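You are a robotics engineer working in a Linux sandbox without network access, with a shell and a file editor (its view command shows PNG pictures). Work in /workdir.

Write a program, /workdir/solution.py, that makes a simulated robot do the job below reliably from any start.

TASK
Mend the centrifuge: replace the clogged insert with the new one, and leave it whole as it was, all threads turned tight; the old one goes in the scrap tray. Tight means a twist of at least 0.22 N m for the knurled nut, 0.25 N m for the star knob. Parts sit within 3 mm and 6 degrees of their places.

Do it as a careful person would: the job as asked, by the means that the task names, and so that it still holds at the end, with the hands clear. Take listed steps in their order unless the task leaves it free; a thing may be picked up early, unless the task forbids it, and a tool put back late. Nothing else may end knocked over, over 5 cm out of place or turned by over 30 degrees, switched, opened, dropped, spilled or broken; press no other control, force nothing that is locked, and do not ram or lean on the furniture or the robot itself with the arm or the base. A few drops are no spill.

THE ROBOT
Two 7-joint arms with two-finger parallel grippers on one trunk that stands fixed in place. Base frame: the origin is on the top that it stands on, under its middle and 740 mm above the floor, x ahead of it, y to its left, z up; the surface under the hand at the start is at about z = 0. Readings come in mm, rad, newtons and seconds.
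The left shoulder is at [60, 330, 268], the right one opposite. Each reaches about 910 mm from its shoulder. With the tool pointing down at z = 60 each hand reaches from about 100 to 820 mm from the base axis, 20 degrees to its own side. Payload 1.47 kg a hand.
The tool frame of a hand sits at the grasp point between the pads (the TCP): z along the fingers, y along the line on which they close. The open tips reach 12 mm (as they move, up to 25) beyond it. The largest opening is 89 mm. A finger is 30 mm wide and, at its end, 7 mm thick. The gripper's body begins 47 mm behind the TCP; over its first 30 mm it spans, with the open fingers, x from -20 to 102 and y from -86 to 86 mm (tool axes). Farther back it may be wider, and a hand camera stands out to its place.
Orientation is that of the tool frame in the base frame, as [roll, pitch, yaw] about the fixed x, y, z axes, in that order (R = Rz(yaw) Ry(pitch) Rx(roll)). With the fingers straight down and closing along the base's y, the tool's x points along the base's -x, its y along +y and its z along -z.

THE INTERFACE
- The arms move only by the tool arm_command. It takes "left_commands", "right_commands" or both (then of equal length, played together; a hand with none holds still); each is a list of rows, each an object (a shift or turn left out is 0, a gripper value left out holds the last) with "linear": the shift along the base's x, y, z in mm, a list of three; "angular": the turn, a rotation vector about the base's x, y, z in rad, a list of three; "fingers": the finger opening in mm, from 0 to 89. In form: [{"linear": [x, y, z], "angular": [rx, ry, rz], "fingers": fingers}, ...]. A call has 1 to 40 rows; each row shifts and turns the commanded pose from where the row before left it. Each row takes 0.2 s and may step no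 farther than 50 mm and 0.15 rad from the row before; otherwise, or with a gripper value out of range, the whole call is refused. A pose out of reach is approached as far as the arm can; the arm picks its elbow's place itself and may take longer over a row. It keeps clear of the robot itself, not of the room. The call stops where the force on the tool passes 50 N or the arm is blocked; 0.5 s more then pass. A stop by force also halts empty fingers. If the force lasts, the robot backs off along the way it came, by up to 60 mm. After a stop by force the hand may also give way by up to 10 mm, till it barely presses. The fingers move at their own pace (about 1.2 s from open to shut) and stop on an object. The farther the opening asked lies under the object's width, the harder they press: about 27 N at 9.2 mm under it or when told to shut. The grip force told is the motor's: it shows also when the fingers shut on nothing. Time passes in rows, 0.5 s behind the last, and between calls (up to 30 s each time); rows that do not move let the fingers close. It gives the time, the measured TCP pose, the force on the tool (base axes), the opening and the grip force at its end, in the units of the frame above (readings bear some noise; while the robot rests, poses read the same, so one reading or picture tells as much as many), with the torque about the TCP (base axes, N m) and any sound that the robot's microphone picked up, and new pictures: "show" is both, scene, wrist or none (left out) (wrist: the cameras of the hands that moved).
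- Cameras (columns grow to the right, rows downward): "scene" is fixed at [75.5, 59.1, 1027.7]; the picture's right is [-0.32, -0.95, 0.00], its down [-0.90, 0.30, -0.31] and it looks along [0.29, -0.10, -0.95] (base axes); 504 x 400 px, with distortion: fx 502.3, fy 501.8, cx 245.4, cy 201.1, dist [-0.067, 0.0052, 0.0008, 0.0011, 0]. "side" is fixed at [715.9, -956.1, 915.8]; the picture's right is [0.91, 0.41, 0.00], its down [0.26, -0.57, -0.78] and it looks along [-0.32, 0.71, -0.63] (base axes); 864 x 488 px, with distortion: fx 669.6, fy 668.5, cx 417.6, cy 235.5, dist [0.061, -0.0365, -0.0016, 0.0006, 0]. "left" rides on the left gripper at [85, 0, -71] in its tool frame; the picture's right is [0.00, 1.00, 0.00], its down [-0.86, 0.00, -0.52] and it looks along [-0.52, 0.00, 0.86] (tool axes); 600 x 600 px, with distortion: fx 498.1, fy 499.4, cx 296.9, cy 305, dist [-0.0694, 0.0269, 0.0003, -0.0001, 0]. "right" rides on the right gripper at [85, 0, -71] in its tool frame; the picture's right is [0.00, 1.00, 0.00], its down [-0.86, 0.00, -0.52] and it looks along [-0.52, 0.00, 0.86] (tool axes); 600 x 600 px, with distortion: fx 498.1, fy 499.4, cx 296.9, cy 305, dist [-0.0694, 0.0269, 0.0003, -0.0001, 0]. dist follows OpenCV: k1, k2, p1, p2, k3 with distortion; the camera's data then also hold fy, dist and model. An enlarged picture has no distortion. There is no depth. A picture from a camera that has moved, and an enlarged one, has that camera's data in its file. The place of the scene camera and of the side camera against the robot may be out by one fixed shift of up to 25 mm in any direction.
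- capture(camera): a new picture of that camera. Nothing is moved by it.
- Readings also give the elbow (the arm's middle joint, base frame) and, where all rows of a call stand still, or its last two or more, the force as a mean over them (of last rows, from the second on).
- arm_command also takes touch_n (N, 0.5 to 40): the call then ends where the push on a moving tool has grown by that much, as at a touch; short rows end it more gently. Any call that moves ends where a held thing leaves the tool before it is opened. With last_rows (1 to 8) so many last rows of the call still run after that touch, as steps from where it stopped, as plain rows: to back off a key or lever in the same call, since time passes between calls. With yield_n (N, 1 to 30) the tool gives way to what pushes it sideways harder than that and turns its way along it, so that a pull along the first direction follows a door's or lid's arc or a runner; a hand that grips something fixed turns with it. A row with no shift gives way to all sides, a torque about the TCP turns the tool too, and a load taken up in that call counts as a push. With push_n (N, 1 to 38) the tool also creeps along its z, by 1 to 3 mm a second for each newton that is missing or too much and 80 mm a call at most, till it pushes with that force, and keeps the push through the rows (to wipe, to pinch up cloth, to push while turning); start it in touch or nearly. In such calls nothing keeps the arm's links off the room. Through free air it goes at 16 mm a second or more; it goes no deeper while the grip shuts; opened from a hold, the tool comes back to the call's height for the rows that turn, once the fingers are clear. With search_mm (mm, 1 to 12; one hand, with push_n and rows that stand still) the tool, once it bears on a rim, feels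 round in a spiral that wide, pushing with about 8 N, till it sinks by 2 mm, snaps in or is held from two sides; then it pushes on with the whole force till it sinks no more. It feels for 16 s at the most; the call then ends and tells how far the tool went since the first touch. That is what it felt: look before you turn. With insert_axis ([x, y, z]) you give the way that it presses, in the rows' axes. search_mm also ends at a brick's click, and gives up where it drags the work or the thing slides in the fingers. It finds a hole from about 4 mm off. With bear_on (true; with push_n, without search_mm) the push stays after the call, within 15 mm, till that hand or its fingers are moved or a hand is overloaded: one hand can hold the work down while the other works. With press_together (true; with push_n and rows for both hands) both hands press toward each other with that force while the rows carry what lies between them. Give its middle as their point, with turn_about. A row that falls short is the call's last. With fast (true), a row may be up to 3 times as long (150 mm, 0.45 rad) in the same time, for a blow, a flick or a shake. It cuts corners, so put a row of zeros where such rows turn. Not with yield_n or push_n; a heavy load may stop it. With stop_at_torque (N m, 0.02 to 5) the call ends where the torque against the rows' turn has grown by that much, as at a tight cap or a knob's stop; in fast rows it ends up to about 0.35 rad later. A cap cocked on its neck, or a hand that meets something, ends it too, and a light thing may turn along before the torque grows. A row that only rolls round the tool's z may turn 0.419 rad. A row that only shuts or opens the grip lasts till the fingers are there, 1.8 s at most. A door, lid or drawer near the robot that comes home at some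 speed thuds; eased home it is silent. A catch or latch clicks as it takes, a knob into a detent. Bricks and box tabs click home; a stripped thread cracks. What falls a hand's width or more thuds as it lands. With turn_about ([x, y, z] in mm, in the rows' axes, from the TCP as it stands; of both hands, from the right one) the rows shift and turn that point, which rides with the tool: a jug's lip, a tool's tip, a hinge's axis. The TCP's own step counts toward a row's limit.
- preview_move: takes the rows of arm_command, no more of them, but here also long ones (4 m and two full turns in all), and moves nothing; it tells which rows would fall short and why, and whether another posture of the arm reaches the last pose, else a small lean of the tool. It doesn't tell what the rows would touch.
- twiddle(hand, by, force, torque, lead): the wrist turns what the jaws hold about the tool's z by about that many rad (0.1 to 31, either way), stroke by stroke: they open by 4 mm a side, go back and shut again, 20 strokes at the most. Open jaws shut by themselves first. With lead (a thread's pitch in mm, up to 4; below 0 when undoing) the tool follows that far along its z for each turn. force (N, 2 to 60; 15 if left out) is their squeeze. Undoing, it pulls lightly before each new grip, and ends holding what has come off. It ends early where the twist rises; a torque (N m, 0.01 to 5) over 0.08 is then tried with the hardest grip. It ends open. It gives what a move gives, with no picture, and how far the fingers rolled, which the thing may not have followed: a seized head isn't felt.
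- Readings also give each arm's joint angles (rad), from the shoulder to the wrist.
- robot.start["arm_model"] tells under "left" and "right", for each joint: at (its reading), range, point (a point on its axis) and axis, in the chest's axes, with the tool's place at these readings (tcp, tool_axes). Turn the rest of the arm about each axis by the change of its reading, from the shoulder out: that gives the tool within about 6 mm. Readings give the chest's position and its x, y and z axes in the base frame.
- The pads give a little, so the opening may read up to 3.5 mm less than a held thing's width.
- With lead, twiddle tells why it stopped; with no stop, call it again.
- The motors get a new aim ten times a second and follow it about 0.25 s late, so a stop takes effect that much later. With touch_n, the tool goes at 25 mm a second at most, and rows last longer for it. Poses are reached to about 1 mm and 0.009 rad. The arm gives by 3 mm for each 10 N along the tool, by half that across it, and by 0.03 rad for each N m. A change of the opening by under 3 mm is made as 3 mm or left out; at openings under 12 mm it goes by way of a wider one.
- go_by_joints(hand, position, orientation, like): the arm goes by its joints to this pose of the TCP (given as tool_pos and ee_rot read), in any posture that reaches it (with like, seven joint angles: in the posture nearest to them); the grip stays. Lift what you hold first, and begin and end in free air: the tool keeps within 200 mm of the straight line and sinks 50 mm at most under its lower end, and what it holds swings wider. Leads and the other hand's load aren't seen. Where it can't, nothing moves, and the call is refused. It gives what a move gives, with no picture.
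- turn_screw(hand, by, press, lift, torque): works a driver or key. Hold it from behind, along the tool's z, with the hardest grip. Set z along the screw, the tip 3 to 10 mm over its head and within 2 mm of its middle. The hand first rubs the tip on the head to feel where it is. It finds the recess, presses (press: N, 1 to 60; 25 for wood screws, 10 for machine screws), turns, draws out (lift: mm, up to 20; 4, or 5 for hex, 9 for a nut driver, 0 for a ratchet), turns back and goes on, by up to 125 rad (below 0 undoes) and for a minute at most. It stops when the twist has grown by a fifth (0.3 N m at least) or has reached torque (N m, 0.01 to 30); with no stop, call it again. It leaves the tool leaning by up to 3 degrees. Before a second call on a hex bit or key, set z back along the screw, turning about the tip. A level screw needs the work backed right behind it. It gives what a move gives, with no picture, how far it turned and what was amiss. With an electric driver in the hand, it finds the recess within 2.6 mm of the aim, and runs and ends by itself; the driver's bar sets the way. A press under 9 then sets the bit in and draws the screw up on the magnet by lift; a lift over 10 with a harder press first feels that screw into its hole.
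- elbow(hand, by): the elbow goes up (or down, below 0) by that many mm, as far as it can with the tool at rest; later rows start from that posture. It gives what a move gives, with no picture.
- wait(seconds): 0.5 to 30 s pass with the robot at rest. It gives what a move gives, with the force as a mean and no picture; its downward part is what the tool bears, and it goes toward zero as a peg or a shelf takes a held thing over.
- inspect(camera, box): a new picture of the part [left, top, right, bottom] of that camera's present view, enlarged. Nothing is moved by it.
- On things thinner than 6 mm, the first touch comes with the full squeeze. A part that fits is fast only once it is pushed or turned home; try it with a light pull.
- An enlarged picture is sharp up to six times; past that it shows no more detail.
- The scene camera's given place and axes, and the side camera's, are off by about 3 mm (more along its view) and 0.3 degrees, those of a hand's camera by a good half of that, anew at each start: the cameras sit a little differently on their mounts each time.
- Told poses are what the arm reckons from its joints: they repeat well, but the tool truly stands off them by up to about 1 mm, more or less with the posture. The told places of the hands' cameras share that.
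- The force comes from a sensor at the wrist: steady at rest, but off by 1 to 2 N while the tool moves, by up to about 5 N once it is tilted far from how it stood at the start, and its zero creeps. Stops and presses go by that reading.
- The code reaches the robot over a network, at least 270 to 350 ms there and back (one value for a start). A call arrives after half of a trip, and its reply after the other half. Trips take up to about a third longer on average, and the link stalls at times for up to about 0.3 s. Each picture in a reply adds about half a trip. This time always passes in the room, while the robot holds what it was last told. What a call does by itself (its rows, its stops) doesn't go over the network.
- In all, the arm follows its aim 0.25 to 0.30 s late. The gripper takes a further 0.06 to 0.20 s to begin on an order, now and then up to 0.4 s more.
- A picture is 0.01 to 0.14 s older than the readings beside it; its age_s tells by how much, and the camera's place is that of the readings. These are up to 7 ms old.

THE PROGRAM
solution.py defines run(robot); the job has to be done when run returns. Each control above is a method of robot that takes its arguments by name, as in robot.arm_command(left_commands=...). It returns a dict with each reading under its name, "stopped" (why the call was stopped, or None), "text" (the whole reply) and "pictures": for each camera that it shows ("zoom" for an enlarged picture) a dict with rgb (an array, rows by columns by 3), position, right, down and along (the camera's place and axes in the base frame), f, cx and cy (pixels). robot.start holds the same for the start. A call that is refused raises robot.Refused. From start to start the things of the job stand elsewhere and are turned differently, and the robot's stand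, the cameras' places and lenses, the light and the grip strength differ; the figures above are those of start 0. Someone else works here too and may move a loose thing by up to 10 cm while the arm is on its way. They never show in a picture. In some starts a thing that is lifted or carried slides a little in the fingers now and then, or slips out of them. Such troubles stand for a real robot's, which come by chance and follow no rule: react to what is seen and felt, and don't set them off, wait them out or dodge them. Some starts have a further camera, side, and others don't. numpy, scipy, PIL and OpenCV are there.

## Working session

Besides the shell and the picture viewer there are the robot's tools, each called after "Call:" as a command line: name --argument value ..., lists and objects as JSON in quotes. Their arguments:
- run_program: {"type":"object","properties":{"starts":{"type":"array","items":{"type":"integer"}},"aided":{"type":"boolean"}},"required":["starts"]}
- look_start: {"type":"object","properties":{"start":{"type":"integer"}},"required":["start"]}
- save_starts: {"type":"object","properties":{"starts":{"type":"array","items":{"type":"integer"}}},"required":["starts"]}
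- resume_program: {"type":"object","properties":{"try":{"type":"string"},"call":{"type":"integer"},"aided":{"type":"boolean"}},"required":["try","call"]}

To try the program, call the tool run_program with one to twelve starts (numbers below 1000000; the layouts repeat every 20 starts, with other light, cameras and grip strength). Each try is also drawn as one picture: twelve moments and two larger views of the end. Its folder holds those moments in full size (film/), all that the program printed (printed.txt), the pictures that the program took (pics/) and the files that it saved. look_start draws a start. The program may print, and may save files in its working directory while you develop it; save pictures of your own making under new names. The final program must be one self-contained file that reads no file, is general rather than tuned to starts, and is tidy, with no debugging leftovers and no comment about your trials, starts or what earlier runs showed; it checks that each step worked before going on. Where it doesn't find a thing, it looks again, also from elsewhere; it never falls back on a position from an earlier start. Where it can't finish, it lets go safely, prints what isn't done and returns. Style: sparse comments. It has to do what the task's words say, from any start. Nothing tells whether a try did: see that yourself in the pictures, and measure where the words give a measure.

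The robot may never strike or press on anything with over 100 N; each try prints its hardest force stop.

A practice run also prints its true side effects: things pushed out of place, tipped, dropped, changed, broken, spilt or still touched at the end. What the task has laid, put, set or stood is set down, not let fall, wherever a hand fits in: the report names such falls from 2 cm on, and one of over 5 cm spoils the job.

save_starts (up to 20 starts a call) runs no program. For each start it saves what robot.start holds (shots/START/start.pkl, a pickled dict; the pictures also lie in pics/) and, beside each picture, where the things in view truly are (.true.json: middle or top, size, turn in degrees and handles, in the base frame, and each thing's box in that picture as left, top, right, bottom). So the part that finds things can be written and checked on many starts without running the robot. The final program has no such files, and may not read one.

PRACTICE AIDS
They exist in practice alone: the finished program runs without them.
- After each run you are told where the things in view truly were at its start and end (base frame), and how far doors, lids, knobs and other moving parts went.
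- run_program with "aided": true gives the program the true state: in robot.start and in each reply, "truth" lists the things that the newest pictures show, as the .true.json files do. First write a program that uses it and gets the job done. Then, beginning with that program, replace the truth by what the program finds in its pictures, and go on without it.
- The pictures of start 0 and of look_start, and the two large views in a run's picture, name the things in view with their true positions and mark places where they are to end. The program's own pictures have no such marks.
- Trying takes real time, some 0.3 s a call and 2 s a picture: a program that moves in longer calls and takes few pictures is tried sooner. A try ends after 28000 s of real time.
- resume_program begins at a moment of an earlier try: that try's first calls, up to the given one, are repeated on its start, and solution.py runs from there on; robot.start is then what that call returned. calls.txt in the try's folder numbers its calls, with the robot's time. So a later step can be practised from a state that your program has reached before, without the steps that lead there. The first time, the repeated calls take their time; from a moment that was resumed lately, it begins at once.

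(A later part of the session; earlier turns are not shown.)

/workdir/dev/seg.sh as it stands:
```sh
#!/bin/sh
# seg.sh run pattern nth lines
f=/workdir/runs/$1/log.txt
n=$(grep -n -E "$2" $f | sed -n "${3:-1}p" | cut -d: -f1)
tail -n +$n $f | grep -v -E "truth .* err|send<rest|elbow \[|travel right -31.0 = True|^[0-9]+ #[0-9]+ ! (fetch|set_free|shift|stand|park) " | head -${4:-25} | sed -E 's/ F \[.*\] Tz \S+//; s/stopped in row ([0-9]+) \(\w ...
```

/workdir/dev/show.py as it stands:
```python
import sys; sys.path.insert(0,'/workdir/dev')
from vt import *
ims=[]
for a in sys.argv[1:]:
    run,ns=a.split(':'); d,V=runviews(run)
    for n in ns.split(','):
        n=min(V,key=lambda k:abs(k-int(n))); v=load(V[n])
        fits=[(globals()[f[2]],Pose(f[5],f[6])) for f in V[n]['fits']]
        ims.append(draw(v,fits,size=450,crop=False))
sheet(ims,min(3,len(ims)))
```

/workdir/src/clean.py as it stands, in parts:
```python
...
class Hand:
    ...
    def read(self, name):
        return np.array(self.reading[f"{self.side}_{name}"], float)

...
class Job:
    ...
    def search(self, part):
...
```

Call:
run_program --starts '[60,63,67,69,70,71,72,73,75,76,77,78]'

```text
start 60: the program ran to its end; ended at 1104 s after 467 calls; force stops 0; side effects: none; picture: runs/023_start60/film.png
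truly, at the start (base frame, mm): new insert middle [356.0, 94.0, 27.0], turned 122.0 degrees; outer cover middle [370.0, -50.0, 99.0], turned -90.0 degrees; star knob middle [370.0, -50.0, 180.0], turned -90.0 degrees; scrap tray top [283.0, -279.0, 4.0], turned -51.0 degrees; leaflet middle [618.0, 104.0, 133.0], turned -73.0 degrees
truly, at the end (base frame, mm): new insert middle [370.0, -50.0, 67.0], turned 123.0 degrees; outer cover middle [370.0, -50.0, 99.0], turned -90.0 degrees; star knob middle [370.0, -50.0, 180.0], turned 123.0 degrees; clogged insert middle [284.0, -281.0, 31.0], turned 44.0 degrees; scrap tray top [283.0, -279.0, 4.0], turned -51.0 degrees; rotor liner box middle [660.0, -470.0, 35.0], turned -76.0 degrees
the separator cone slipped out of the fingers; looking again
The centrifuge is mended.
t 1104.1

start 63: the program ran to its end; ended at 1231 s after 534 calls; force stops 0; side effects: none; picture: runs/023_start63/film.png
truly, at the start (base frame, mm): new insert middle [325.0, 173.0, 27.0], turned -113.0 degrees; outer cover middle [220.0, 100.0, 99.0], turned -90.0 degrees; star knob middle [220.0, 100.0, 180.0], turned -90.0 degrees; scrap tray top [170.0, -140.0, 4.0], turned -105.0 degrees; leaflet middle [504.0, 252.0, 133.0], turned -93.0 degrees
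truly, at the end (base frame, mm): new insert middle [220.0, 100.0, 67.0], turned 61.0 degrees; outer cover middle [220.0, 100.0, 99.0], turned -90.0 degrees; star knob middle [220.0, 100.0, 180.0], turned 31.0 degrees; clogged insert middle [172.0, -142.0, 31.0], turned -85.0 degrees; scrap tray top [170.0, -140.0, 4.0], turned -105.0 degrees; rotor liner box middle [510.0, -320.0, 35.0], turned -76.0 degrees
the knurled nut is not where it was; looking again
the star knob slipped out of the fingers; looking again
The centrifuge is mended.
t 1230.4

start 67: the program ran to its end; ended at 520 s after 288 calls; force stops 0; side effects: none; picture: runs/023_start67/film.png
truly, at the start (base frame, mm): new insert middle [182.0, 80.0, 27.0], turned -126.0 degrees; outer cover middle [320.0, -50.0, 99.0], turned -90.0 degrees; star knob middle [320.0, -50.0, 180.0], turned -90.0 degrees; scrap tray top [225.0, -388.0, 4.0], turned -114.0 degrees
truly, at the end (base frame, mm): new insert middle [182.0, 80.0, 27.0], turned -126.0 degrees; rotor cover middle [320.0, -50.0, 80.0], turned -90.0 degrees; thrust collar middle [315.0, -50.0, 184.0], turned -95.0 degrees; outer cover middle [176.0, -100.0, 71.0], turned -73.0 degrees; knurled nut middle [320.0, -50.0, 128.0], turned -90.0 degrees; star knob middle [326.0, -224.0, 11.0], turned 22.0 degrees; scrap tray top [225.0, -388.0, 4.0], turned -114.0 degrees; rotor liner box middle [610.0, -470.0, 35.0], turned -76.0 degrees
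the thrust collar slipped out of the fingers; looking again
there is no way to the thrust collar; looking again
there is no way to the thrust collar; looking again
Stopped: the thrust collar is lost. Not done: take off the thrust collar, take off the knurled nut, take off the rotor cover, take off the separator cone, scrap the clogged insert, fit the new insert, fit the separator cone, fit the rotor cover, fit the knurled nut, fit the thrust collar, fit the outer cover, fit the star knob
t 519.4

start 69: the program ran to its end; ended at 1077 s after 471 calls; force stops 0; side effects: none; picture: runs/023_start69/film.png
truly, at the start (base frame, mm): new insert middle [273.0, 214.0, 27.0], turned 60.0 degrees; outer cover middle [370.0, 0.0, 99.0], turned -90.0 degrees; star knob middle [370.0, 0.0, 180.0], turned -90.0 degrees; scrap tray top [314.0, -299.0, 4.0], turned -114.0 degrees; scrap tray middle [314.0, -299.0, 15.0], turned -114.0 degrees; leaflet middle [628.0, 268.0, 133.0], turned -96.0 degrees
truly, at the end (base frame, mm): new insert middle [370.0, 0.0, 67.0], turned 158.0 degrees; outer cover middle [370.0, 0.0, 99.0], turned -90.0 degrees; star knob middle [370.0, 0.0, 180.0], turned 130.0 degrees; clogged insert middle [314.0, -302.0, 31.0], turned -116.0 degrees; scrap tray top [314.0, -299.0, 4.0], turned -114.0 degrees; rotor liner box middle [660.0, -420.0, 35.0], turned -76.0 degrees
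The centrifuge is mended.
t 1076.5

start 70: the program ran to its end; ended at 1196 s after 498 calls; force stops 0; side effects: none; picture: runs/023_start70/film.png
truly, at the start (base frame, mm): new insert middle [240.0, 353.0, 27.0], turned 111.0 degrees; outer cover middle [370.0, 150.0, 99.0], turned -90.0 degrees; star knob middle [370.0, 150.0, 180.0], turned -90.0 degrees; scrap tray top [207.0, -172.0, 4.0], turned -112.0 degrees; leaflet middle [615.0, 297.0, 133.0], turned -93.0 degrees
truly, at the end (base frame, mm): new insert middle [370.0, 150.0, 67.0], turned 123.0 degrees; outer cover middle [370.0, 150.0, 99.0], turned -89.0 degrees; star knob middle [370.0, 150.0, 180.0], turned -104.0 degrees; clogged insert middle [207.0, -170.0, 31.0], turned -70.0 degrees; scrap tray top [207.0, -172.0, 4.0], turned -112.0 degrees
the knurled nut slipped out of the fingers; looking again
The centrifuge is mended.
t 1195.7

start 71: the program ran to its end; ended at 1110 s after 479 calls; force stops 0; side effects: none; picture: runs/023_start71/film.png
truly, at the start (base frame, mm): new insert middle [305.0, 106.0, 27.0], turned 64.0 degrees; outer cover middle [370.0, -100.0, 99.0], turned -90.0 degrees; star knob middle [370.0, -100.0, 180.0], turned -90.0 degrees; scrap tray top [337.0, -378.0, 4.0], turned -67.0 degrees; leaflet middle [593.0, 212.0, 133.0], turned -79.0 degrees
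truly, at the end (base frame, mm): new insert middle [370.0, -100.0, 67.0], turned 174.0 degrees; outer cover middle [370.0, -100.0, 99.0], turned -89.0 degrees; star knob middle [370.0, -100.0, 180.0], turned 118.0 degrees; clogged insert middle [340.0, -375.0, 31.0], turned 58.0 degrees; scrap tray top [337.0, -378.0, 4.0], turned -67.0 degrees; rotor liner box middle [660.0, -520.0, 35.0], turned -76.0 degrees; scrap tray middle [337.0, -378.0, 15.0], turned -67.0 degrees
The centrifuge is mended.
t 1109.4

start 72: the program ran to its end; ended at 1052 s after 462 calls; force stops 0; side effects: none; picture: runs/023_start72/film.png
truly, at the start (base frame, mm): new insert middle [162.0, -13.0, 27.0], turned -5.0 degrees; outer cover middle [270.0, -150.0, 99.0], turned -90.0 degrees; star knob middle [270.0, -150.0, 180.0], turned -90.0 degrees; scrap tray top [201.0, -467.0, 4.0], turned -78.0 degrees; leaflet middle [544.0, -20.0, 133.0], turned -91.0 degrees; scrap tray middle [201.0, -467.0, 15.0], turned -78.0 degrees
truly, at the end (base frame, mm): new insert middle [270.0, -150.0, 67.0], turned -82.0 degrees; outer cover middle [270.0, -150.0, 99.0], turned -90.0 degrees; star knob middle [270.0, -150.0, 180.0], turned 116.0 degrees; clogged insert middle [201.0, -465.0, 31.0], turned 35.0 degrees; rotor liner box middle [560.0, -570.0, 35.0], turned -76.0 degrees
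The centrifuge is mended.
t 1052.1

start 73: the program ran to its end; ended at 1110 s after 489 calls; force stops 0; side effects: none; picture: runs/023_start73/film.png
truly, at the start (base frame, mm): new insert middle [210.0, 218.0, 27.0], turned 162.0 degrees; outer cover middle [270.0, -50.0, 99.0], turned -90.0 degrees; star knob middle [270.0, -50.0, 180.0], turned -90.0 degrees; scrap tray top [288.0, -416.0, 4.0], turned -123.0 degrees; leaflet middle [539.0, 145.0, 133.0], turned -101.0 degrees
truly, at the end (base frame, mm): new insert middle [270.0, -50.0, 67.0], turned 156.0 degrees; outer cover middle [270.0, -50.0, 99.0], turned -90.0 degrees; star knob middle [270.0, -50.0, 180.0], turned 15.0 degrees; clogged insert middle [287.0, -416.0, 31.0], turned -164.0 degrees; scrap tray top [288.0, -416.0, 4.0], turned -123.0 degrees; rotor liner box middle [560.0, -470.0, 35.0], turned -76.0 degrees
the rotor cover is not where it was; looking again
The centrifuge is mended.
t 1109.4

start 75: the program ran to its end; ended at 1050 s after 466 calls; force stops 0; side effects: none; picture: runs/023_start75/film.png
truly, at the start (base frame, mm): new insert middle [218.0, 196.0, 27.0], turned -133.0 degrees; outer cover middle [370.0, 0.0, 99.0], turned -90.0 degrees; star knob middle [370.0, 0.0, 180.0], turned -90.0 degrees; scrap tray top [350.0, -363.0, 4.0], turned -99.0 degrees; leaflet middle [610.0, 257.0, 133.0], turned -86.0 degrees; scrap tray middle [350.0, -363.0, 15.0], turned -99.0 degrees
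truly, at the end (base frame, mm): new insert middle [370.0, 0.0, 67.0], turned -174.0 degrees; outer cover middle [370.0, 0.0, 99.0], turned -90.0 degrees; star knob middle [370.0, 0.0, 180.0], turned 128.0 degrees; clogged insert middle [351.0, -359.0, 31.0], turned 22.0 degrees; scrap tray top [350.0, -363.0, 4.0], turned -99.0 degrees; rotor liner box middle [660.0, -420.0, 35.0], turned -76.0 degrees
The centrifuge is mended.
t 1050.2

start 76: the program ran to its end; ended at 1114 s after 494 calls; force stops 0; side effects: none; picture: runs/023_start76/film.png
truly, at the start (base frame, mm): new insert middle [301.0, 309.0, 27.0], turned -17.0 degrees; outer cover middle [370.0, 150.0, 99.0], turned -90.0 degrees; star knob middle [370.0, 150.0, 180.0], turned -90.0 degrees; scrap tray top [216.0, -196.0, 4.0], turned -72.0 degrees
truly, at the end (base frame, mm): new insert middle [370.0, 150.0, 67.0], turned 62.0 degrees; outer cover middle [370.0, 150.0, 99.0], turned -90.0 degrees; star knob middle [370.0, 150.0, 180.0], turned 12.0 degrees; clogged insert middle [216.0, -198.0, 31.0], turned -92.0 degrees; scrap tray top [216.0, -196.0, 4.0], turned -72.0 degrees
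the thrust collar is not where it was; looking again
The centrifuge is mended.
t 1113.9

start 77: the program ran to its end; ended at 1286 s after 568 calls; force stops 0; side effects: none; picture: runs/023_start77/film.png
truly, at the start (base frame, mm): new insert middle [224.0, 156.0, 27.0], turned 114.0 degrees; outer cover middle [270.0, 0.0, 99.0], turned -90.0 degrees; star knob middle [270.0, 0.0, 180.0], turned -90.0 degrees; scrap tray top [270.0, -310.0, 4.0], turned -115.0 degrees; leaflet middle [532.0, 117.0, 133.0], turned -84.0 degrees
truly, at the end (base frame, mm): new insert middle [269.0, 0.0, 67.0], turned -171.0 degrees; outer cover middle [270.0, 0.0, 99.0], turned -90.0 degrees; star knob middle [270.0, 0.0, 180.0], turned 19.0 degrees; clogged insert middle [270.0, -311.0, 31.0], turned -142.0 degrees; scrap tray top [270.0, -310.0, 4.0], turned -115.0 degrees; rotor liner box middle [560.0, -420.0, 35.0], turned -76.0 degrees
the separator cone slipped out of the fingers; looking again
the separator cone is not where it was; looking again
the new insert slipped out of the fingers; looking again
The centrifuge is mended.
t 1286.1

start 78: the program ran to its end; ended at 222 s after 116 calls; force stops 0; side effects: none; picture: runs/023_start78/film.png
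truly, at the start (base frame, mm): new insert middle [185.0, 274.0, 27.0], turned -128.0 degrees; outer cover middle [320.0, 100.0, 99.0], turned -90.0 degrees; star knob middle [320.0, 100.0, 180.0], turned -90.0 degrees; scrap tray top [149.0, -143.0, 4.0], turned -118.0 degrees; leaflet middle [524.0, 282.0, 133.0], turned -89.0 degrees
truly, at the end (base frame, mm): new insert middle [185.0, 274.0, 27.0], turned -128.0 degrees; outer cover middle [320.0, 100.0, 99.0], turned -90.0 degrees; star knob middle [176.0, 125.0, 11.0], turned 61.0 degrees; scrap tray top [149.0, -143.0, 4.0], turned -118.0 degrees; scrap tray middle [149.0, -143.0, 15.0], turned -118.0 degrees; leaflet middle [524.0, 282.0, 133.0], turned -89.0 degrees
there is no way to the spindle for the outer cover; looking again
there is no way to the spindle for the outer cover; looking again
there is no way to the spindle for the outer cover; looking again
there is no way to the spindle for the outer cover; looking again
there is no way to the spindle for the outer cover; looking again
there is no way to the spindle for the outer cover; looking again
there is no way to the spindle for the outer cover; looking again
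there is no way to the spindle for the outer cover; looking again
there is no way to the spindle for the outer cover; looking again
there is no way to the spindle for the outer cover; looking again
Stopped: there is no way to the spindle for the outer cover. Not done: take off the outer cover, take off the thrust collar, take off the knurled nut, take off the rotor cover, take off the separator cone, scrap the clogged insert, fit the new insert, fit the separator cone, fit the rotor cover, fit the knurled nut, fit the thrust collar, fit the outer cover, fit the star knob
t 220.7
```

```bash
cd /workdir; tail -42 runs/023_start78/log.txt | cut -c1-220 | head -30; grep -n "" runs/023_start67/log.txt | sed -n '/take_off thrust collar/,$p' | cut -c1-230 | head -120
```

```text
210 #101   r send<feel<back_off 2 [175.0, 125.1, 155.7] q7 -42 F [0.5, -0.3, -0.3] Tz -0.01 w 71.5 0.1  
210 #101 > search outer cover
210 #102   preview right hand would fall short: row 1, 2 (row 1: the arm would meet the other arm; short by 8.0 mm and 0.0 rad; another posture of the arm reaches the last pose)
210 #102 < travel right 0.0 64.0 68 = False
210 #102 ! find_on_spindle there is no way to the spindle for the outer cover
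210 #102 ! search there is no way to the spindle for the outer cover
210 #102 ! recover there is no way to the spindle for the outer cover
210 #102 > recover outer cover
212 #103   r send<fingers<back_off 1 [175.0, 125.1, 155.7] q7 -42 F [0.3, -0.3, 0.0] Tz -0.01 w 71.5 0.0  
213 #104   r send<feel<back_off 2 [175.0, 125.1, 155.8] q7 -42 F [0.4, -0.4, 0.0] Tz -0.01 w 71.5 0.0  
213 #104 > search outer cover
213 #105   preview right hand would fall short: row 1, 2 (row 1: the arm would meet the other arm; short by 8.0 mm and 0.0 rad; another posture of the arm reaches the last pose)
213 #105 < travel right 0.0 64.0 68 = False
213 #105 ! find_on_spindle there is no way to the spindle for the outer cover
213 #105 ! search there is no way to the spindle for the outer cover
213 #105 ! recover there is no way to the spindle for the outer cover
213 #105 > recover outer cover
214 #106   r send<fingers<back_off 1 [175.0, 125.1, 155.7] q7 -42 F [0.3, -0.4, -0.1] Tz -0.01 w 71.5 0.0  
216 #107   r send<feel<back_off 2 [175.0, 125.1, 155.8] q7 -42 F [0.2, -0.6, -0.2] Tz -0.01 w 71.5 0.1  
216 #107 > search outer cover
216 #108   preview right hand would fall short: row 1, 2 (row 1: the arm would meet the other arm; short by 8.0 mm and 0.0 rad; another posture of the arm reaches the last pose)
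216 #108 < travel right 0.0 64.0 68 = False
216 #108 ! find_on_spindle there is no way to the spindle for the outer cover
216 #108 ! search there is no way to the spindle for the outer cover
216 #108 ! recover there is no way to the spindle for the outer cover
216 #108 > recover outer cover
217 #109   r send<fingers<back_off 1 [175.0, 125.1, 155.7] q7 -42 F [0.2, -0.5, -0.3] Tz -0.01 w 71.5 0.1  
218 #110   r send<feel<back_off 2 [175.0, 125.1, 155.7] q7 -42 F [0.3, -0.3, -0.2] Tz -0.01 w 71.5 0.0  
218 #110 > search outer cover
218 #111   preview right hand would fall short: row 1, 2 (row 1: the arm would meet the other arm; short by 8.0 mm and 0.0 rad; another posture of the arm reaches the last pose)
123:230 #105 > take_off thrust collar
124:233 #107   r send<follow<attempt 9 [321.0, -50.5, 224.8] q7 -5 q [31, -17, 15, 134, 5] F [0.1, 0.4, 0.2] Tz -0.01 w 54.4 0.1  
125:233 #107 < travel right 0.0 58.5 55 = True
126:235 #108   r send<settle<take_off 2 [319.8, -49.8, 224.8] q7 -5 F [0.0, 0.4, 0.3] Tz 0.0 w 54.4 0.1  
127:238 #109   r send<feel<take_off 4 [319.8, -50.0, 161.7] q7 -4 F [0.2, 0.1, 0.2] Tz 0.0 w 54.4 0.0  
128:238 #110    sight COLLAR P([320.58, -50.95, 134.85] y-30 l0 s0.67) d [0.26, -0.61, -0.15]
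129:240 #111   r send<settle<take_off 2 [320.7, -50.5, 162.0] q7 -4 F [0.2, 0.1, 0.1] Tz 0.0 w 54.4 0.0  
130:242 #112   r send<fingers<close_on 1 [320.4, -50.3, 162.0] q7 -4 F [-0.4, 0.9, 0.6] Tz 0.0 w 28.8 27.7  
131:244 #113   r send<feel<lift_off 1 [320.3, -50.2, 172.0] q7 -4 F [-0.2, 0.7, -0.9] Tz -0.01 w 28.8 27.5  
132:246 #114   r send<follow<go 5 [320.2, -50.2, 231.8] q7 -5 F [0.4, 0.4, 0.1] Tz -0.01 w 0.0 7.6 stopped in row 5 (right hand): the held thing left the tool; the commanded pose is now the 
133:246 #114 ! take_off the thrust collar slipped out of the fingers
134:246 #114 ! park the thrust collar slipped out of the fingers
135:246 #114 > recover thrust collar
136:248 #115   r send<fingers<back_off 1 [320.1, -50.3, 231.5] q7 -5 F [0.3, 0.3, -0.1] Tz -0.01 w 55.2 0.0  
137:249 #116   r send<feel<back_off 2 [319.8, -50.4, 256.6] q7 -5 F [0.0, 0.3, 0.1] Tz -0.01 w 55.2 0.1  
138:249 #116 > search thrust collar
139:251 #118   r send<follow<attempt 3 [320.2, -50.5, 245.3] q7 -5 q [31, -18, 15, 132, 5] F [0.1, 0.3, 0.1] Tz -0.01 w 55.2 0.0  
140:251 #118 < travel right 0.0 83.5 55 = True
141:251 #119 < find_on_spindle thrust collar = None
142:255 #121   r send<follow<attempt 7 [295.9, -76.7, 419.0] q7 -9 q [33, -49, 8, 136, 11] F [0.2, 0.4, -0.3] Tz -0.02 w 88.8 0.1  
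143:255 #121 < travel right -31.0 = True
144:257 #122   r send<rest<overlook 3 [296.1, -76.6, 418.9] q7 -9 F [0.3, 0.4, -0.3] Tz -0.01 w 88.8 0.1  
145:262 #125   r send<follow<attempt 12 [314.1, 198.2, 420.9] q7 -0 q [37, -2, 27, 99, 1] F [0.3, 0.3, -0.1] Tz 0.0 w 88.8 0.1  
146:262 #125 < travel right -31.0 = True
147:263 #126   r send<rest<overlook 3 [314.3, 197.8, 420.8] q7 -1 F [0.3, 0.2, 0.0] Tz 0.01 w 88.8 0.0  
148:268 #129   r send<follow<attempt 10 [354.9, -26.2, 420.2] q7 -8 q [30, -34, 12, 127, 11] F [0.3, 0.5, 0.0] Tz -0.02 w 88.8 0.1  
149:268 #129 < travel right -31.0 = True
150:269 #130   r send<rest<overlook 3 [354.9, -25.8, 420.3] q7 -8 F [0.3, 0.4, 0.0] Tz -0.01 w 88.8 0.2  
151:269 #131    fallen 1 [288.0, -229.0, 0.0] P([297.67, -208.14, 13.7] y-78 l86 s0.19) truth []
152:269 #131    fallen 1 [498.0, -264.0, 0.0] P([485.01, -255.89, 15.73] y-15 l82 s0.53) truth []
153:275 #133   r send<follow<attempt 10 [449.4, -230.0, 231.6] q7 -4 q [11, -32, 4, 158, 5] F [0.2, 0.7, -0.1] Tz -0.07 w 88.8 0.0  
154:275 #133 < travel right -31.0 = True
155:276 #134   r send<rest<overlook 3 [449.3, -229.7, 231.9] q7 -4 F [0.1, 0.7, -0.1] Tz -0.07 w 88.8 0.1  
156:279 #137   r send<follow<attempt 5 [461.6, -297.2, 232.4] q7 -2 q [3, -32, 2, 158, 2] F [0.3, 0.8, 0.2] Tz -0.08 w 88.8 0.0  
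157:279 #137 < travel right -31.0 = True
158:280 #138   r send<rest<overlook 3 [461.6, -297.0, 232.4] q7 -2 F [0.4, 0.7, 0.0] Tz -0.07 w 88.8 0.1  
159:280 #139    fallen 2 [491.0, -257.0, 0.0] P([486.37, -259.33, 12.9] y-179 l92 s0.09) truth []
160:280 #139 < examine thrust collar [490.9, -257.3, 16.6] = None
161:286 #141   r send<follow<attempt 14 [394.4, -257.4, 419.8] q7 -3 q [8, -50, 3, 137, 3] F [0.5, 0.5, -0.3] Tz -0.05 w 88.8 0.1  
162:286 #141 < travel right -31.0 = True
163:287 #142   r send<rest<overlook 3 [394.5, -257.5, 419.6] q7 -3 F [0.2, 0.8, -0.3] Tz -0.07 w 88.8 0.1  
164:287 #143    fallen 1 [289.0, -234.0, 0.0] P([298.82, -209.7, 14.98] y88 l92 s0.24) truth []
165:287 #143    fallen 1 [255.0, -479.0, 0.0] P([265.03, -471.94, 14.94] y163 l86 s0.54) truth []
166:287 #143    fallen 1 [300.0, -394.0, 0.0] P([298.98, -396.39, 13.72] y151 l95 s0.49) truth []
167:292 #145   r send<follow<attempt 10 [284.2, -441.2, 232.6] q7 6 q [-21, -86, -6, 178, -9] F [0.5, 0.9, -0.1] Tz -0.1 w 88.8 0.0  
168:292 #145 < travel right -31.0 = True
169:294 #146   r send<rest<overlook 3 [284.4, -441.0, 232.8] q7 7 F [0.3, 1.1, -0.1] Tz -0.1 w 88.8 0.1  
170:297 #149   r send<follow<attempt 5 [240.5, -503.2, 232.5] q7 10 q [-35, -86, -9, 178, -14] F [0.3, 1.0, -0.1] Tz -0.09 w 88.8 0.1  
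171:297 #149 < travel right -31.0 = True
172:298 #150   r send<rest<overlook 3 [240.6, -503.0, 232.3] q7 10 F [0.4, 1.1, -0.1] Tz -0.11 w 88.8 0.2  
173:298 #151    fallen 2 [259.0, -470.0, 0.0] P([259.21, -466.25, 21.67] y-29 l84 s0.57) truth []
174:298 #151 < examine thrust collar [259.3, -469.8, 15.4] = P([259.21, -466.25, 21.67] y-29 l84 s0.57)
175:303 #153   r send<follow<attempt 12 [266.6, -471.3, 420.2] q7 7 q [-25, -68, -3, 142, -7] F [0.2, 1.0, -0.1] Tz -0.09 w 88.8 0.1  
176:303 #153 < travel right -31.0 = True
177:304 #154   r send<rest<overlook 3 [266.5, -471.3, 420.1] q7 7 F [0.2, 0.9, 0.0] Tz -0.09 w 88.8 0.0  
178:304 #155 < find_tray = P([225.86, -386.12, 0.0] y66 l0 s0.97)
179:304 #155 > park thrust collar
180:304 #155 > set_free thrust collar G(29 1.8 t0)
181:304 #155 > shift thrust collar G(29 1.8 t0)
182:304 #155 ! shift there is no way to the thrust collar
183:304 #155 ! set_free there is no way to the thrust collar
184:304 #155 ! park there is no way to the thrust collar
185:304 #155 > recover thrust collar
186:308 #156   r send<fingers<back_off 1 [266.5, -471.3, 420.1] q7 7 F [0.3, 1.1, -0.1] Tz -0.1 w 54.7 0.0  
187:308 #156 > search thrust collar
188:310 #158   r send<follow<attempt 3 [266.5, -471.3, 420.1] q7 7 q [-25, -68, -3, 142, -7] F [0.1, 0.9, -0.1] Tz -0.08 w 88.8 0.0  
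189:310 #158 < travel right -31.0 = True
190:312 #159   r send<rest<overlook 3 [266.5, -471.3, 420.1] q7 7 F [0.1, 1.0, 0.0] Tz -0.08 w 88.8 0.0  
191:320 #162   r send<follow<attempt 29 [313.7, 197.7, 419.8] q7 -1 q [26, -2, 38, 100, 1] F [0.2, 0.3, -0.1] Tz -0.01 w 88.8 0.0  
192:320 #162 < travel right -31.0 = True
193:321 #163   r send<rest<overlook 3 [313.9, 197.5, 419.8] q7 -1 F [0.1, 0.4, -0.1] Tz -0.01 w 88.8 0.0  
194:326 #166   r send<follow<attempt 10 [355.6, -26.2, 419.8] q7 -13 q [21, -35, 17, 127, 16] F [0.5, 0.6, 0.2] Tz -0.01 w 88.8 0.0  
195:327 #167   elbow [-35.9, -396.0, 542.0] [355.6, -25.8, 419.5]
196:327 #167 < travel right -31.0 = True
197:329 #168   r send<rest<overlook 3 [355.5, -25.7, 419.7] q7 -5 F [0.2, 0.3, 0.0] Tz -0.01 w 88.8 0.0  
198:329 #169    fallen 1 [288.0, -229.0, 0.0] P([296.89, -207.21, 13.15] y-76 l81 s0.24) truth []
199:329 #169    fallen 1 [498.0, -264.0, 0.0] P([507.2, -281.4, 18.42] y-11 l108 s0.47) truth []
200:334 #171   r send<follow<attempt 12 [319.4, 14.9, 232.8] q7 -8 q [43, -26, 11, 153, 11] F [-0.1, 0.2, 0.0] Tz -0.02 w 88.8 0.1  
201:334 #171 < travel right -31.0 = True
202:336 #172   r send<rest<overlook 3 [319.5, 14.8, 233.1] q7 -8 F [0.0, 0.2, -0.1] Tz -0.02 w 88.8 0.1  
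203:338 #175   r send<follow<attempt 5 [370.4, -30.5, 231.6] q7 -6 q [36, -25, 8, 153, 9] F [0.0, 0.6, -0.1] Tz -0.03 w 88.8 0.0  
204:338 #175 < travel right -31.0 = True
205:340 #176   r send<rest<overlook 3 [370.4, -30.6, 231.5] q7 -6 F [-0.1, 0.5, 0.0] Tz -0.05 w 88.8 0.1  
206:340 #177    fallen 2 [369.0, 19.0, 0.0] P([379.33, 14.11, 13.4] y6 l94 s0.51) truth []
207:340 #177 < examine thrust collar [368.9, 18.8, 6.1] = None
208:345 #179   r send<follow<attempt 10 [394.7, -257.7, 421.2] q7 2 q [15, -49, -2, 136, -3] F [0.0, 0.8, 0.0] Tz -0.07 w 88.8 0.0  
209:345 #179 < travel right -31.0 = True
210:346 #180   r send<rest<overlook 3 [394.8, -257.4, 421.0] q7 2 F [-0.1, 0.7, 0.0] Tz -0.07 w 88.8 0.0  
211:346 #181    fallen 1 [288.0, -234.0, 0.0] P([283.3, -229.22, 5.94] y-15 l22 s0.20) truth []
212:346 #181    fallen 1 [246.0, -477.0, 0.0] P([264.74, -472.97, 14.97] y160 l86 s0.62) truth []
213:346 #181    fallen 1 [186.0, -299.0, 0.0] P([198.23, -289.51, 13.32] y-95 l77 s0.60) truth []
214:351 #183   r send<follow<attempt 10 [283.9, -442.0, 231.3] q7 11 q [-17, -86, -10, 178, -16] F [0.5, 0.9, -0.1] Tz -0.09 w 88.8 0.0  
215:352 #184   elbow [-219.9, -257.0, 339.1] [284.1, -441.9, 231.6]
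216:352 #184 < travel right -31.0 = True
217:354 #185   r send<rest<overlook 3 [284.1, -441.9, 231.6] q7 11 F [0.5, 0.9, 0.0] Tz -0.1 w 88.8 0.1  
218:357 #188   r send<follow<attempt 5 [239.2, -503.2, 232.4] q7 16 q [-30, -87, -14, 178, -22] F [0.3, 1.2, 0.1] Tz -0.1 w 88.8 0.1  
219:358 #189   elbow [-179.9, -168.1, 338.9] [239.5, -503.1, 232.2]
220:358 #189 < travel right -31.0 = True
221:360 #190   r send<rest<overlook 3 [239.5, -503.1, 232.4] q7 10 F [0.2, 0.9, 0.0] Tz -0.09 w 88.8 0.1  
222:360 #191    fallen 2 [259.0, -471.0, 0.0] P([257.35, -468.84, 14.88] y-17 l84 s0.58) truth []
223:360 #191 < examine thrust collar [259.1, -470.6, 15.4] = P([257.35, -468.84, 14.88] y-17 l84 s0.58)
224:364 #193   r send<follow<attempt 12 [264.2, -474.2, 419.9] q7 7 q [-26, -68, -3, 142, -7] F [0.3, 0.9, -0.2] Tz -0.09 w 88.8 0.2  
225:364 #193 < travel right -31.0 = True
226:366 #194   r send<rest<overlook 3 [264.2, -474.2, 419.8] q7 7 F [0.2, 1.1, -0.1] Tz -0.1 w 88.8 0.1  
227:366 #195 < find_tray = P([226.11, -386.27, 0.0] y66 l0 s0.97)
228:366 #195 > park thrust collar
229:366 #195 > set_free thrust collar G(29 1.8 t0)
230:366 #195 > shift thrust collar G(29 1.8 t0)
231:366 #195 ! shift there is no way to the thrust collar
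232:366 #195 ! set_free there is no way to the thrust collar
233:366 #195 ! park there is no way to the thrust collar
234:366 #195 > recover thrust collar
235:370 #196   r send<fingers<back_off 1 [264.5, -474.4, 419.8] q7 7 F [0.2, 1.2, -0.3] Tz -0.1 w 54.7 0.0  
236:370 #196 > search thrust collar
237:373 #198   r send<follow<attempt 5 [334.7, -522.5, 420.5] q7 7 q [-25, -51, -6, 137, -8] F [0.4, 0.9, 0.0] Tz -0.1 w 88.8 0.1  
238:373 #198 < travel right -31.0 = True
239:374 #199   r send<rest<overlook 3 [334.3, -522.5, 420.4] q7 7 F [0.3, 1.1, 0.1] Tz -0.1 w 88.8 0.1  
240:383 #202   r send<follow<attempt 30 [314.2, 197.9, 421.0] q7 -1 q [27, -2, 37, 99, 1] F [0.1, 0.5, 0.2] Tz -0.01 w 88.8 0.1  
241:383 #202 < travel right -31.0 = True
242:384 #203   r send<rest<overlook 3 [314.5, 197.6, 420.9] q7 -1 F [0.1, 0.5, 0.0] Tz -0.02 w 88.8 0.1  
```

```bash
cd /workdir; grep -n "" runs/023_start78/log.txt | sed -n '/> stand right/,$p' | cut -c1-260 | head -32; cd dev; python3 show.py 023_start67:119,123,177,151,110,191
```

```text
84:176 #75 > stand right G(42 3.4 t0)
85:176 #75 > set_down right
86:176 #76   preview right hand would fall short: row 19 (row 19: the arm would meet the other arm; short by 7.0 mm and 0.017 rad; another posture of the arm reaches the last pose)
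87:182 #78   r send<follow<attempt 18 [174.5, 125.2, 71.6] q7 -36 q [45, 16, 31, 128, -13] F [0.5, -0.4, -0.5] Tz 0.0 w 42.5 28.2  
88:182 #78 < travel right 0.0 45 = True
89:182 #79    sight_load KNOB P([174.5, 125.36, 44.49] y121 l0 s0.76) d [-0.22, -0.28, 0.99]
90:188 #80   r send<feel<set_down 12 [175.4, 125.6, 28.0] q7 -32 F [0.2, -0.7, 0.4] Tz -0.01 w 42.5 27.8 stopped in row 10 (right hand): the force on the tool changed by as much as was asked; the 
91:190 #81   r send<fingers<release 1 [175.4, 125.6, 28.0] q7 -32 F [0.3, -0.3, 0.2] Tz -0.01 w 71.5 0.1  
92:190 #82    sight KNOB P([175.27, 125.1, 0.0] y121 l0 s0.65) d [-0.13, -0.66, 0.0]
93:192 #83   r send<follow<go 3 [175.5, 125.5, 62.0] q7 -35 F [0.2, -0.5, -0.2] Tz -0.01 w 71.5 0.0  
94:192 #83 > set_free star knob G(42 3.4 t0)
95:192 #83 > park outer cover
96:192 #83 > take_off outer cover
97:192 #84   preview right hand would fall short: row 1, 2, 3 (row 1: the arm would meet the other arm; short by 8.0 mm and 0.0 rad; another posture of the arm reaches the last pose)
98:192 #84 < travel right 0.0 39.0 68 = False
99:192 #84 ! take_off there is no way to the spindle for the outer cover
100:192 #84 ! park there is no way to the spindle for the outer cover
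101:192 #84 > recover outer cover
102:193 #85   r send<fingers<back_off 1 [175.5, 125.5, 61.8] q7 -35 F [0.3, -0.3, -0.2] Tz -0.01 w 71.5 0.0  
103:195 #86   r send<feel<back_off 2 [175.5, 125.7, 86.9] q7 -37 F [0.3, -0.4, -0.3] Tz -0.01 w 71.5 0.0  
104:195 #86 > search outer cover
105:195 #87   preview right hand would fall short: row 1, 2, 3 (row 1: the arm would meet the other arm; short by 8.0 mm and 0.0 rad; another posture of the arm reaches the last pose)
106:195 #87 < travel right 0.0 64.0 68 = False
107:195 #87 ! find_on_spindle there is no way to the spindle for the outer cover
108:195 #87 ! search there is no way to the spindle for the outer cover
109:195 #87 ! recover there is no way to the spindle for the outer cover
110:195 #87 > recover outer cover
111:197 #88   r send<fingers<back_off 1 [175.6, 125.6, 86.8] q7 -37 F [0.3, -0.3, -0.3] Tz -0.01 w 71.5 0.0  
112:199 #89   r send<feel<back_off 2 [175.5, 125.6, 111.9] q7 -39 F [0.1, -0.2, 0.1] Tz -0.01 w 71.5 0.1  
113:199 #89 > search outer cover
114:199 #90   preview right hand would fall short: row 1, 2, 3 (row 1: the arm would meet the other arm; short by 9.0 mm and 0.0 rad; another posture of the arm reaches the last pose)
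115:199 #90 < travel right 0.0 64.0 68 = False
```

View /workdir/pics/a.png

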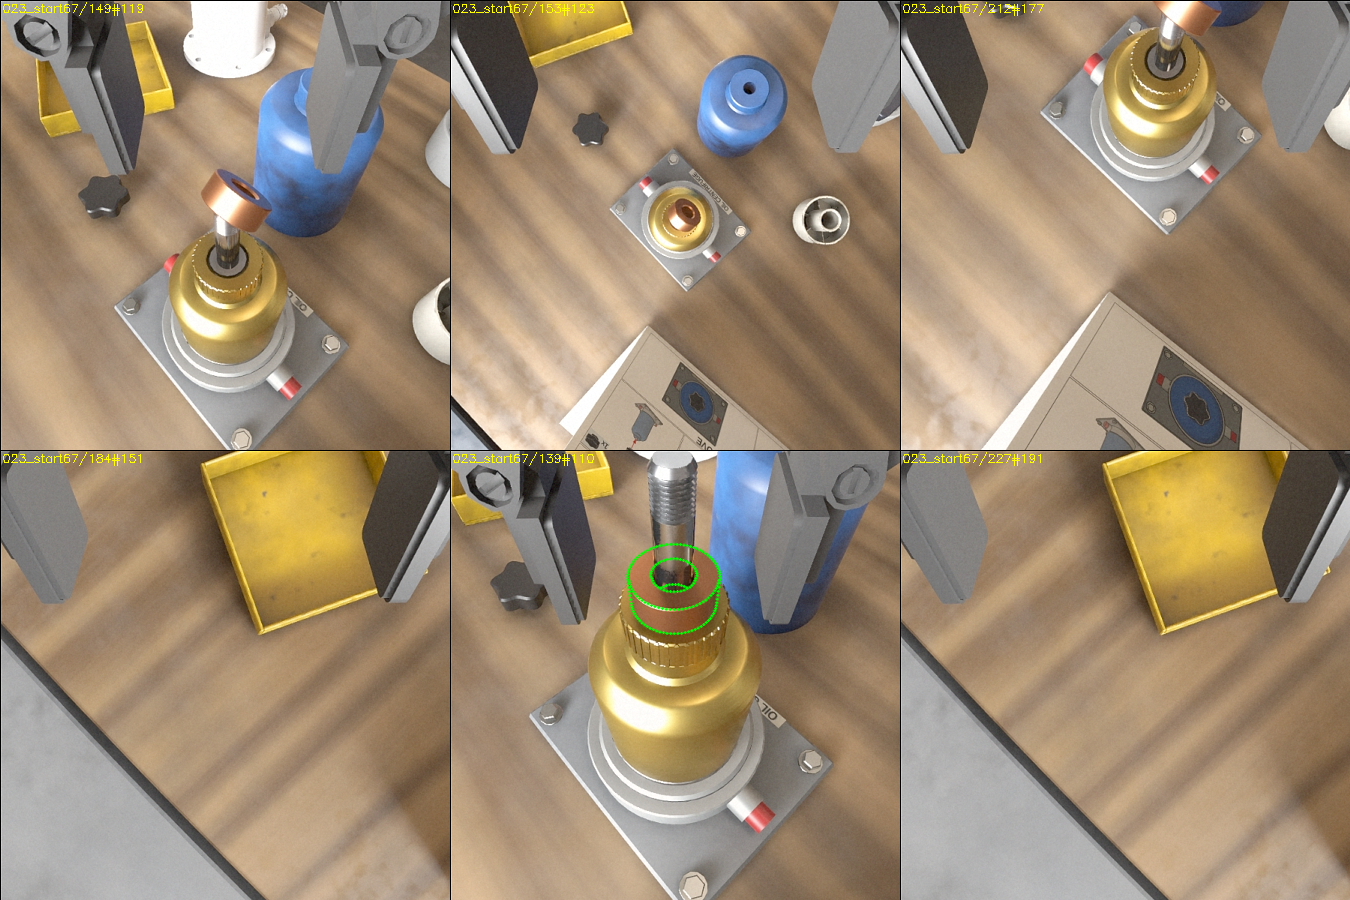

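View /workdir/runs/023_start78/film.png

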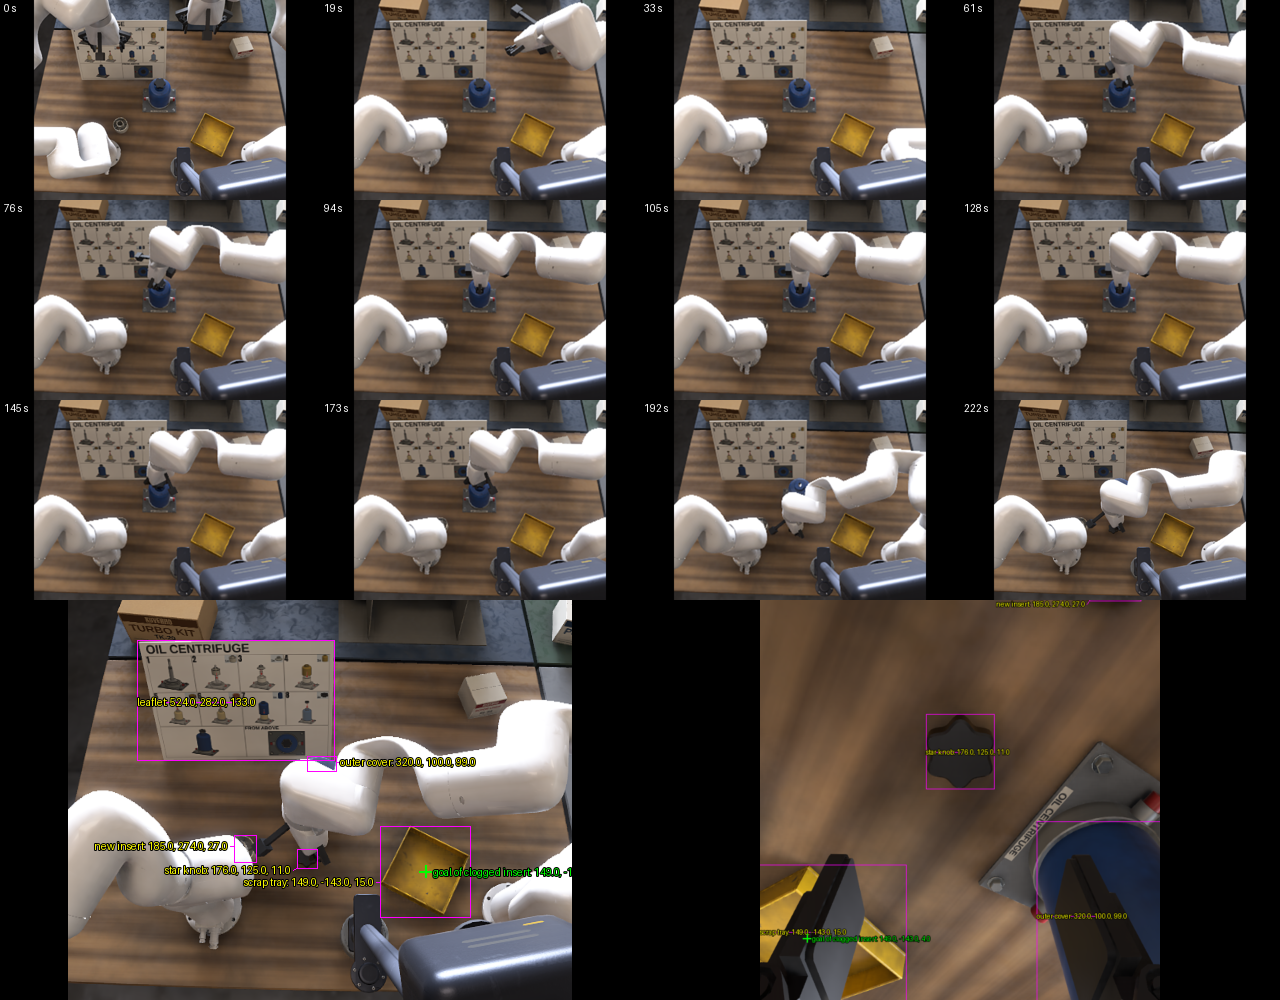

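```bash
cd /workdir/runs; for f in 01[3-9]*/log.txt 02[13]*/log.txt; do python3 - $f <<'EOF'
import sys,re
f=sys.argv[1]; L=open(f).read().split('\n'); ax=[l for l in L if ' axis ' in l]
for i,l in enumerate(L):
    if 'held thing left' in l or (' w 0.0 ' in l and 'slipped' in L[i+1]):
        who=[x for x in L[i+1:i+3] if 'slipped' in x][:1]
        nxt=[x for x in L[i+1:i+90] if '< examine' in x or '< find_on_spindle' in x and 'None' not in x][:1]
        print(f[:-8],re.search(r'send<\S+ \d+ \[.*?\]',l).group(0),(re.search(r'row \d+',l) or [''])[0],who and who[0].split('! ')[1][:-27],ax and ax[-1].split('axis')[1][:28],'->',nxt and nxt[0].split('=')[-1])
EOF
done 2>&1 | cut -c1-220
```

```text
013_start0 send<follow<go 4 [625.3, -274.5, 172.2] row 4 pick_up the outer cover  [369.91057181 -49.58047523  -> []
013_start4 send<follow<travel 15 [378.5, 87.1, 229.8] row 12 travel the knurled nut  [370.65380359 150.83401847  -> []
013_start5 send<follow<travel 39 [415.9, -283.7, 91.4] row 34 travel the knurled nut  [371.25727325  51.58557439  -> []
016_start32 send<follow<go 9 [269.8, -150.1, 234.1] row 5 take_off the rotor cover  [ 269.6615394  -149.6562952 ->  P([269.8, -149.16, 38.01] y0 l0 s0.66)
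016_start36 send<follow<travel 19 [525.3, -273.7, 244.1] row 4 travel the rotor cover  [371.17300034 149.62869277  -> []
016_start39 send<follow<travel 23 [435.0, -178.5, 185.4] row 9 travel the knurled nut  [320.55138233  99.35242511  -> []
019_start42 send<follow<travel 31 [474.9, 0.0, 72.3] row 31 travel the star knob  [321.136299   100.13734861  -> []
019_start42 send<follow<go 4 [375.5, -80.1, 60.2] row 4 pick_up the separator cone  [321.136299   100.13734861  -> []
019_start44 send<follow<go 10 [370.0, 151.1, 308.7] row 7 take_off the outer cover  [370.52207926 150.35116102  ->  P([367.59, 153.94, 53.33] y0 l0 s0.66)
019_start56 send<follow<travel 14 [349.5, -125.3, 261.4] row 14 travel the rotor cover  [369.02646423 150.49456498  -> []
021_start56 send<follow<attempt 35 [377.5, 40.3, 187.1] row 15 travel the knurled nut  [369.06252642 150.33269982  ->  P([383.62, 48.32, 0.0] y-0 l0 s0.00)
021_start56 send<follow<attempt 40 [322.3, 268.8, 93.7] row 11 travel the new insert  [369.06252642 150.33269982  ->  P([263.82, 259.62, 0.0] y0 l0 s0.00)
021_start56 send<follow<go 4 [550.6, -124.0, 122.4] row 4 pick_up the rotor cover  [369.06252642 150.33269982  ->  P([551.77, -111.51, 0.0] y-0 l0 s0.00)
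021_start56 send<follow<attempt 22 [348.4, -99.6, 183.9] row 5 travel the knurled nut  [369.06252642 150.33269982  ->  P([372.68, -69.74, 0.0] y149 l0 s0.00)
023_start60 send<follow<attempt 18 [342.5, -476.7, 85.4] row 18 travel the separator cone  [370.0594198  -50.02675976  ->  P([346.52, -470.0, 0.0] y-89 l0 s0.00)
023_start63 send<follow<attempt 20 [428.4, -71.9, 162.8] row 8 travel the star knob  [219.0786815  100.47380825  ->  P([447.3, -79.14, 0.0] y-15 l0 s0.00)
023_start67 send<follow<go 5 [320.2, -50.2, 231.8] row 5 take_off the thrust collar  [320.31870436 -50.34364552  ->  None
023_start70 send<follow<attempt 40 [234.7, 107.2, 72.3] row 28 travel the knurled nut  [370.99255268 150.26745088  ->  P([239.7, 107.27, 0.0] y-0 l0 s0.00)
023_start77 send<follow<attempt 40 [371.9, -300.2, 102.9] row 26 travel the separator cone  [270.0384418  -0.2779519    ->  P([476.13, -282.46, 23.59] y-180 l178 s0.91)
023_start77 send<follow<attempt 35 [450.4, -224.5, 76.0] row 35 travel the new insert  [270.0384418  -0.2779519    ->  P([449.1, -225.63, 0.0] y0 l0 s0.00)
```

```bash
cd /workdir; cat src/z_exp.py; dev/seg.sh 019_start44 "slipped" 1 22 200
```

```text
_S["cap_t"] = 1500
_dropped = set()
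def _drop(self, part):
    hand, table = self.hand, self.table
    rng = _S.setdefault("rng", np.random.default_rng(int(abs(table.axis).sum() * 100)))
    _dropped.add(part)
    relief = table.relief([part]); grasp = hand.grasp
    spot = self.spots(part, [(hand, grasp)], relief)[0]
    mode = int(rng.choice([0, 1, 2, 2]))
    if mode == 1:
        spot = table.tray.place(np.array([75 + rng.uniform(-.2, .8) * part.shape.radius, rng.uniform(-50, 50), 0]) @ spin(90 * rng.integers(4)))
    azs = table.azimuths(hand, spot + 100 * UP, grasp, relief) + [hand.neutral(spot)]
    tilt = grasp.tilt if mode < 2 else (-40.0 if grasp.tilt else rng.choice([-55.0, 55.0]))
    if not self.travel(hand, [(grasp.tcp(spot + 110 * UP, a), a) for a in azs], tilt):
        if not self.travel(hand, [(grasp.tcp(spot + 110 * UP, a), a) for a in azs], grasp.tilt): return
    part.pose = hand.carried
    hand.load = None
    v = unit(np.r_[rng.normal(size=2), 0]) * 25
    if mode == 0: hand.send([{"linear": (-v).tolist()}] * 2 + [{"linear": (1.8 * v).tolist(), "fingers": grasp.width + 12}] + [{"linear": (1.8 * v).tolist()}] * 2 + [{}] * 3)
    else: hand.fingers(grasp.width + 12); hand.rest()
    log("DROP", part.name, mode)
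    raise Mishap("DROP %s %d" % (part.name, mode))
def _tell(what, part):
    t = _S["truth"].get(part.name)
    line = "  %s %.0fs %s est %s lean %.0f true %s" % (what, _S["t"], part.name, _r(part.pose.place(part.shape.height / 2 * UP), 0), part.pose.lean, t and (t["centre"], t["tilt"]))
    log("TELL", line)
    if what != "found" or part.pose.lean > 5 or not t or t["tilt"] > 5: print(line)
_sd, _po, _se = Job.set_down, Job.put_on, Job.search
def _set_down(self, hand, spots, relief):
    if hand.load not in _dropped and hand is self.hand: _drop(self, hand.load)
    part = hand.load
    _sd(self, hand, spots, relief); _tell("put", part)
def _put_on(self, part):
    if part not in _dropped: _drop(self, part)
    return _po(self, part)
def _search(self, part):
    _se(self, part); _tell("found", part)
Job.set_down, Job.put_on, Job.search = _set_down, _put_on, _search
def _exp(self):
    self.stow(self.helper); self.persist(self.survey); self.plan()
    for verb, step, part in self.steps[:8]:
        try:
            self.persist(step, part)
            if part.shape is NUT:
                part.pose = Pose(part.pose.place(part.shape.height * UP), part.pose.axes * [1, -1, -1])
                print("  flipping")
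                self.persist(lambda p: self.park(p), part)
        except Failure as e:
            print("FAILED", part.name, e); log("FAILED", part.name, e)
            if self.hand.load: self.hand.release(89)
            if self.helper.load: self.helper.release(89)
            if self.table.on_spindle(part.pose): return
Job.run = _exp
217 #95 ! take_off the outer cover slipped out of the fingers
217 #95 > recover outer cover
219 #96   r send<fingers<back_off 1 [369.9, 151.0, 309.0] q7 8 w 68.0 0.1  
221 #97   r send<feel<back_off 2 [370.0, 151.0, 333.1] q7 8 w 68.0 0.1  
221 #97 > search outer cover
222 #99   r send<follow<travel 3 [370.9, 150.6, 334.6] q7 8 w 68.0 0.2  
222 #99 < travel right 0.0 64.0 68 = True
222 #100 < find_on_spindle outer cover = P([367.59, 153.94, 53.33] y0 l0 s0.66)
227 #102   r send<follow<travel 7 [350.6, 120.5, 419.8] q7 -8 w 88.8 0.1  
228 #104 < find_tray = None
228 #104 > park outer cover
228 #104 > take_off outer cover
232 #106   r send<follow<travel 7 [367.7, 153.7, 233.6] q7 10 w 68.0 0.0  
232 #106 < travel right 0.0 39.0 68 = True
234 #107   r send<feel<take_off 2 [367.6, 153.7, 206.2] q7 10 w 68.0 0.3  
234 #108    sight COVER P([369.17, 155.59, 54.11] y0 l0 s0.39) d [1.58, 1.64, 0.78]
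234 #108 ! take_off the outer cover is not where it was
234 #108 > recover outer cover
236 #109   r send<fingers<back_off 1 [367.5, 153.7, 206.2] q7 10 w 68.0 0.4  
238 #110   r send<feel<back_off 2 [367.4, 153.5, 231.3] q7 9 w 68.0 0.1  
238 #110 > search outer cover
239 #112   r send<follow<travel 2 [370.7, 150.4, 245.1] q7 9 w 68.0 0.2  
```

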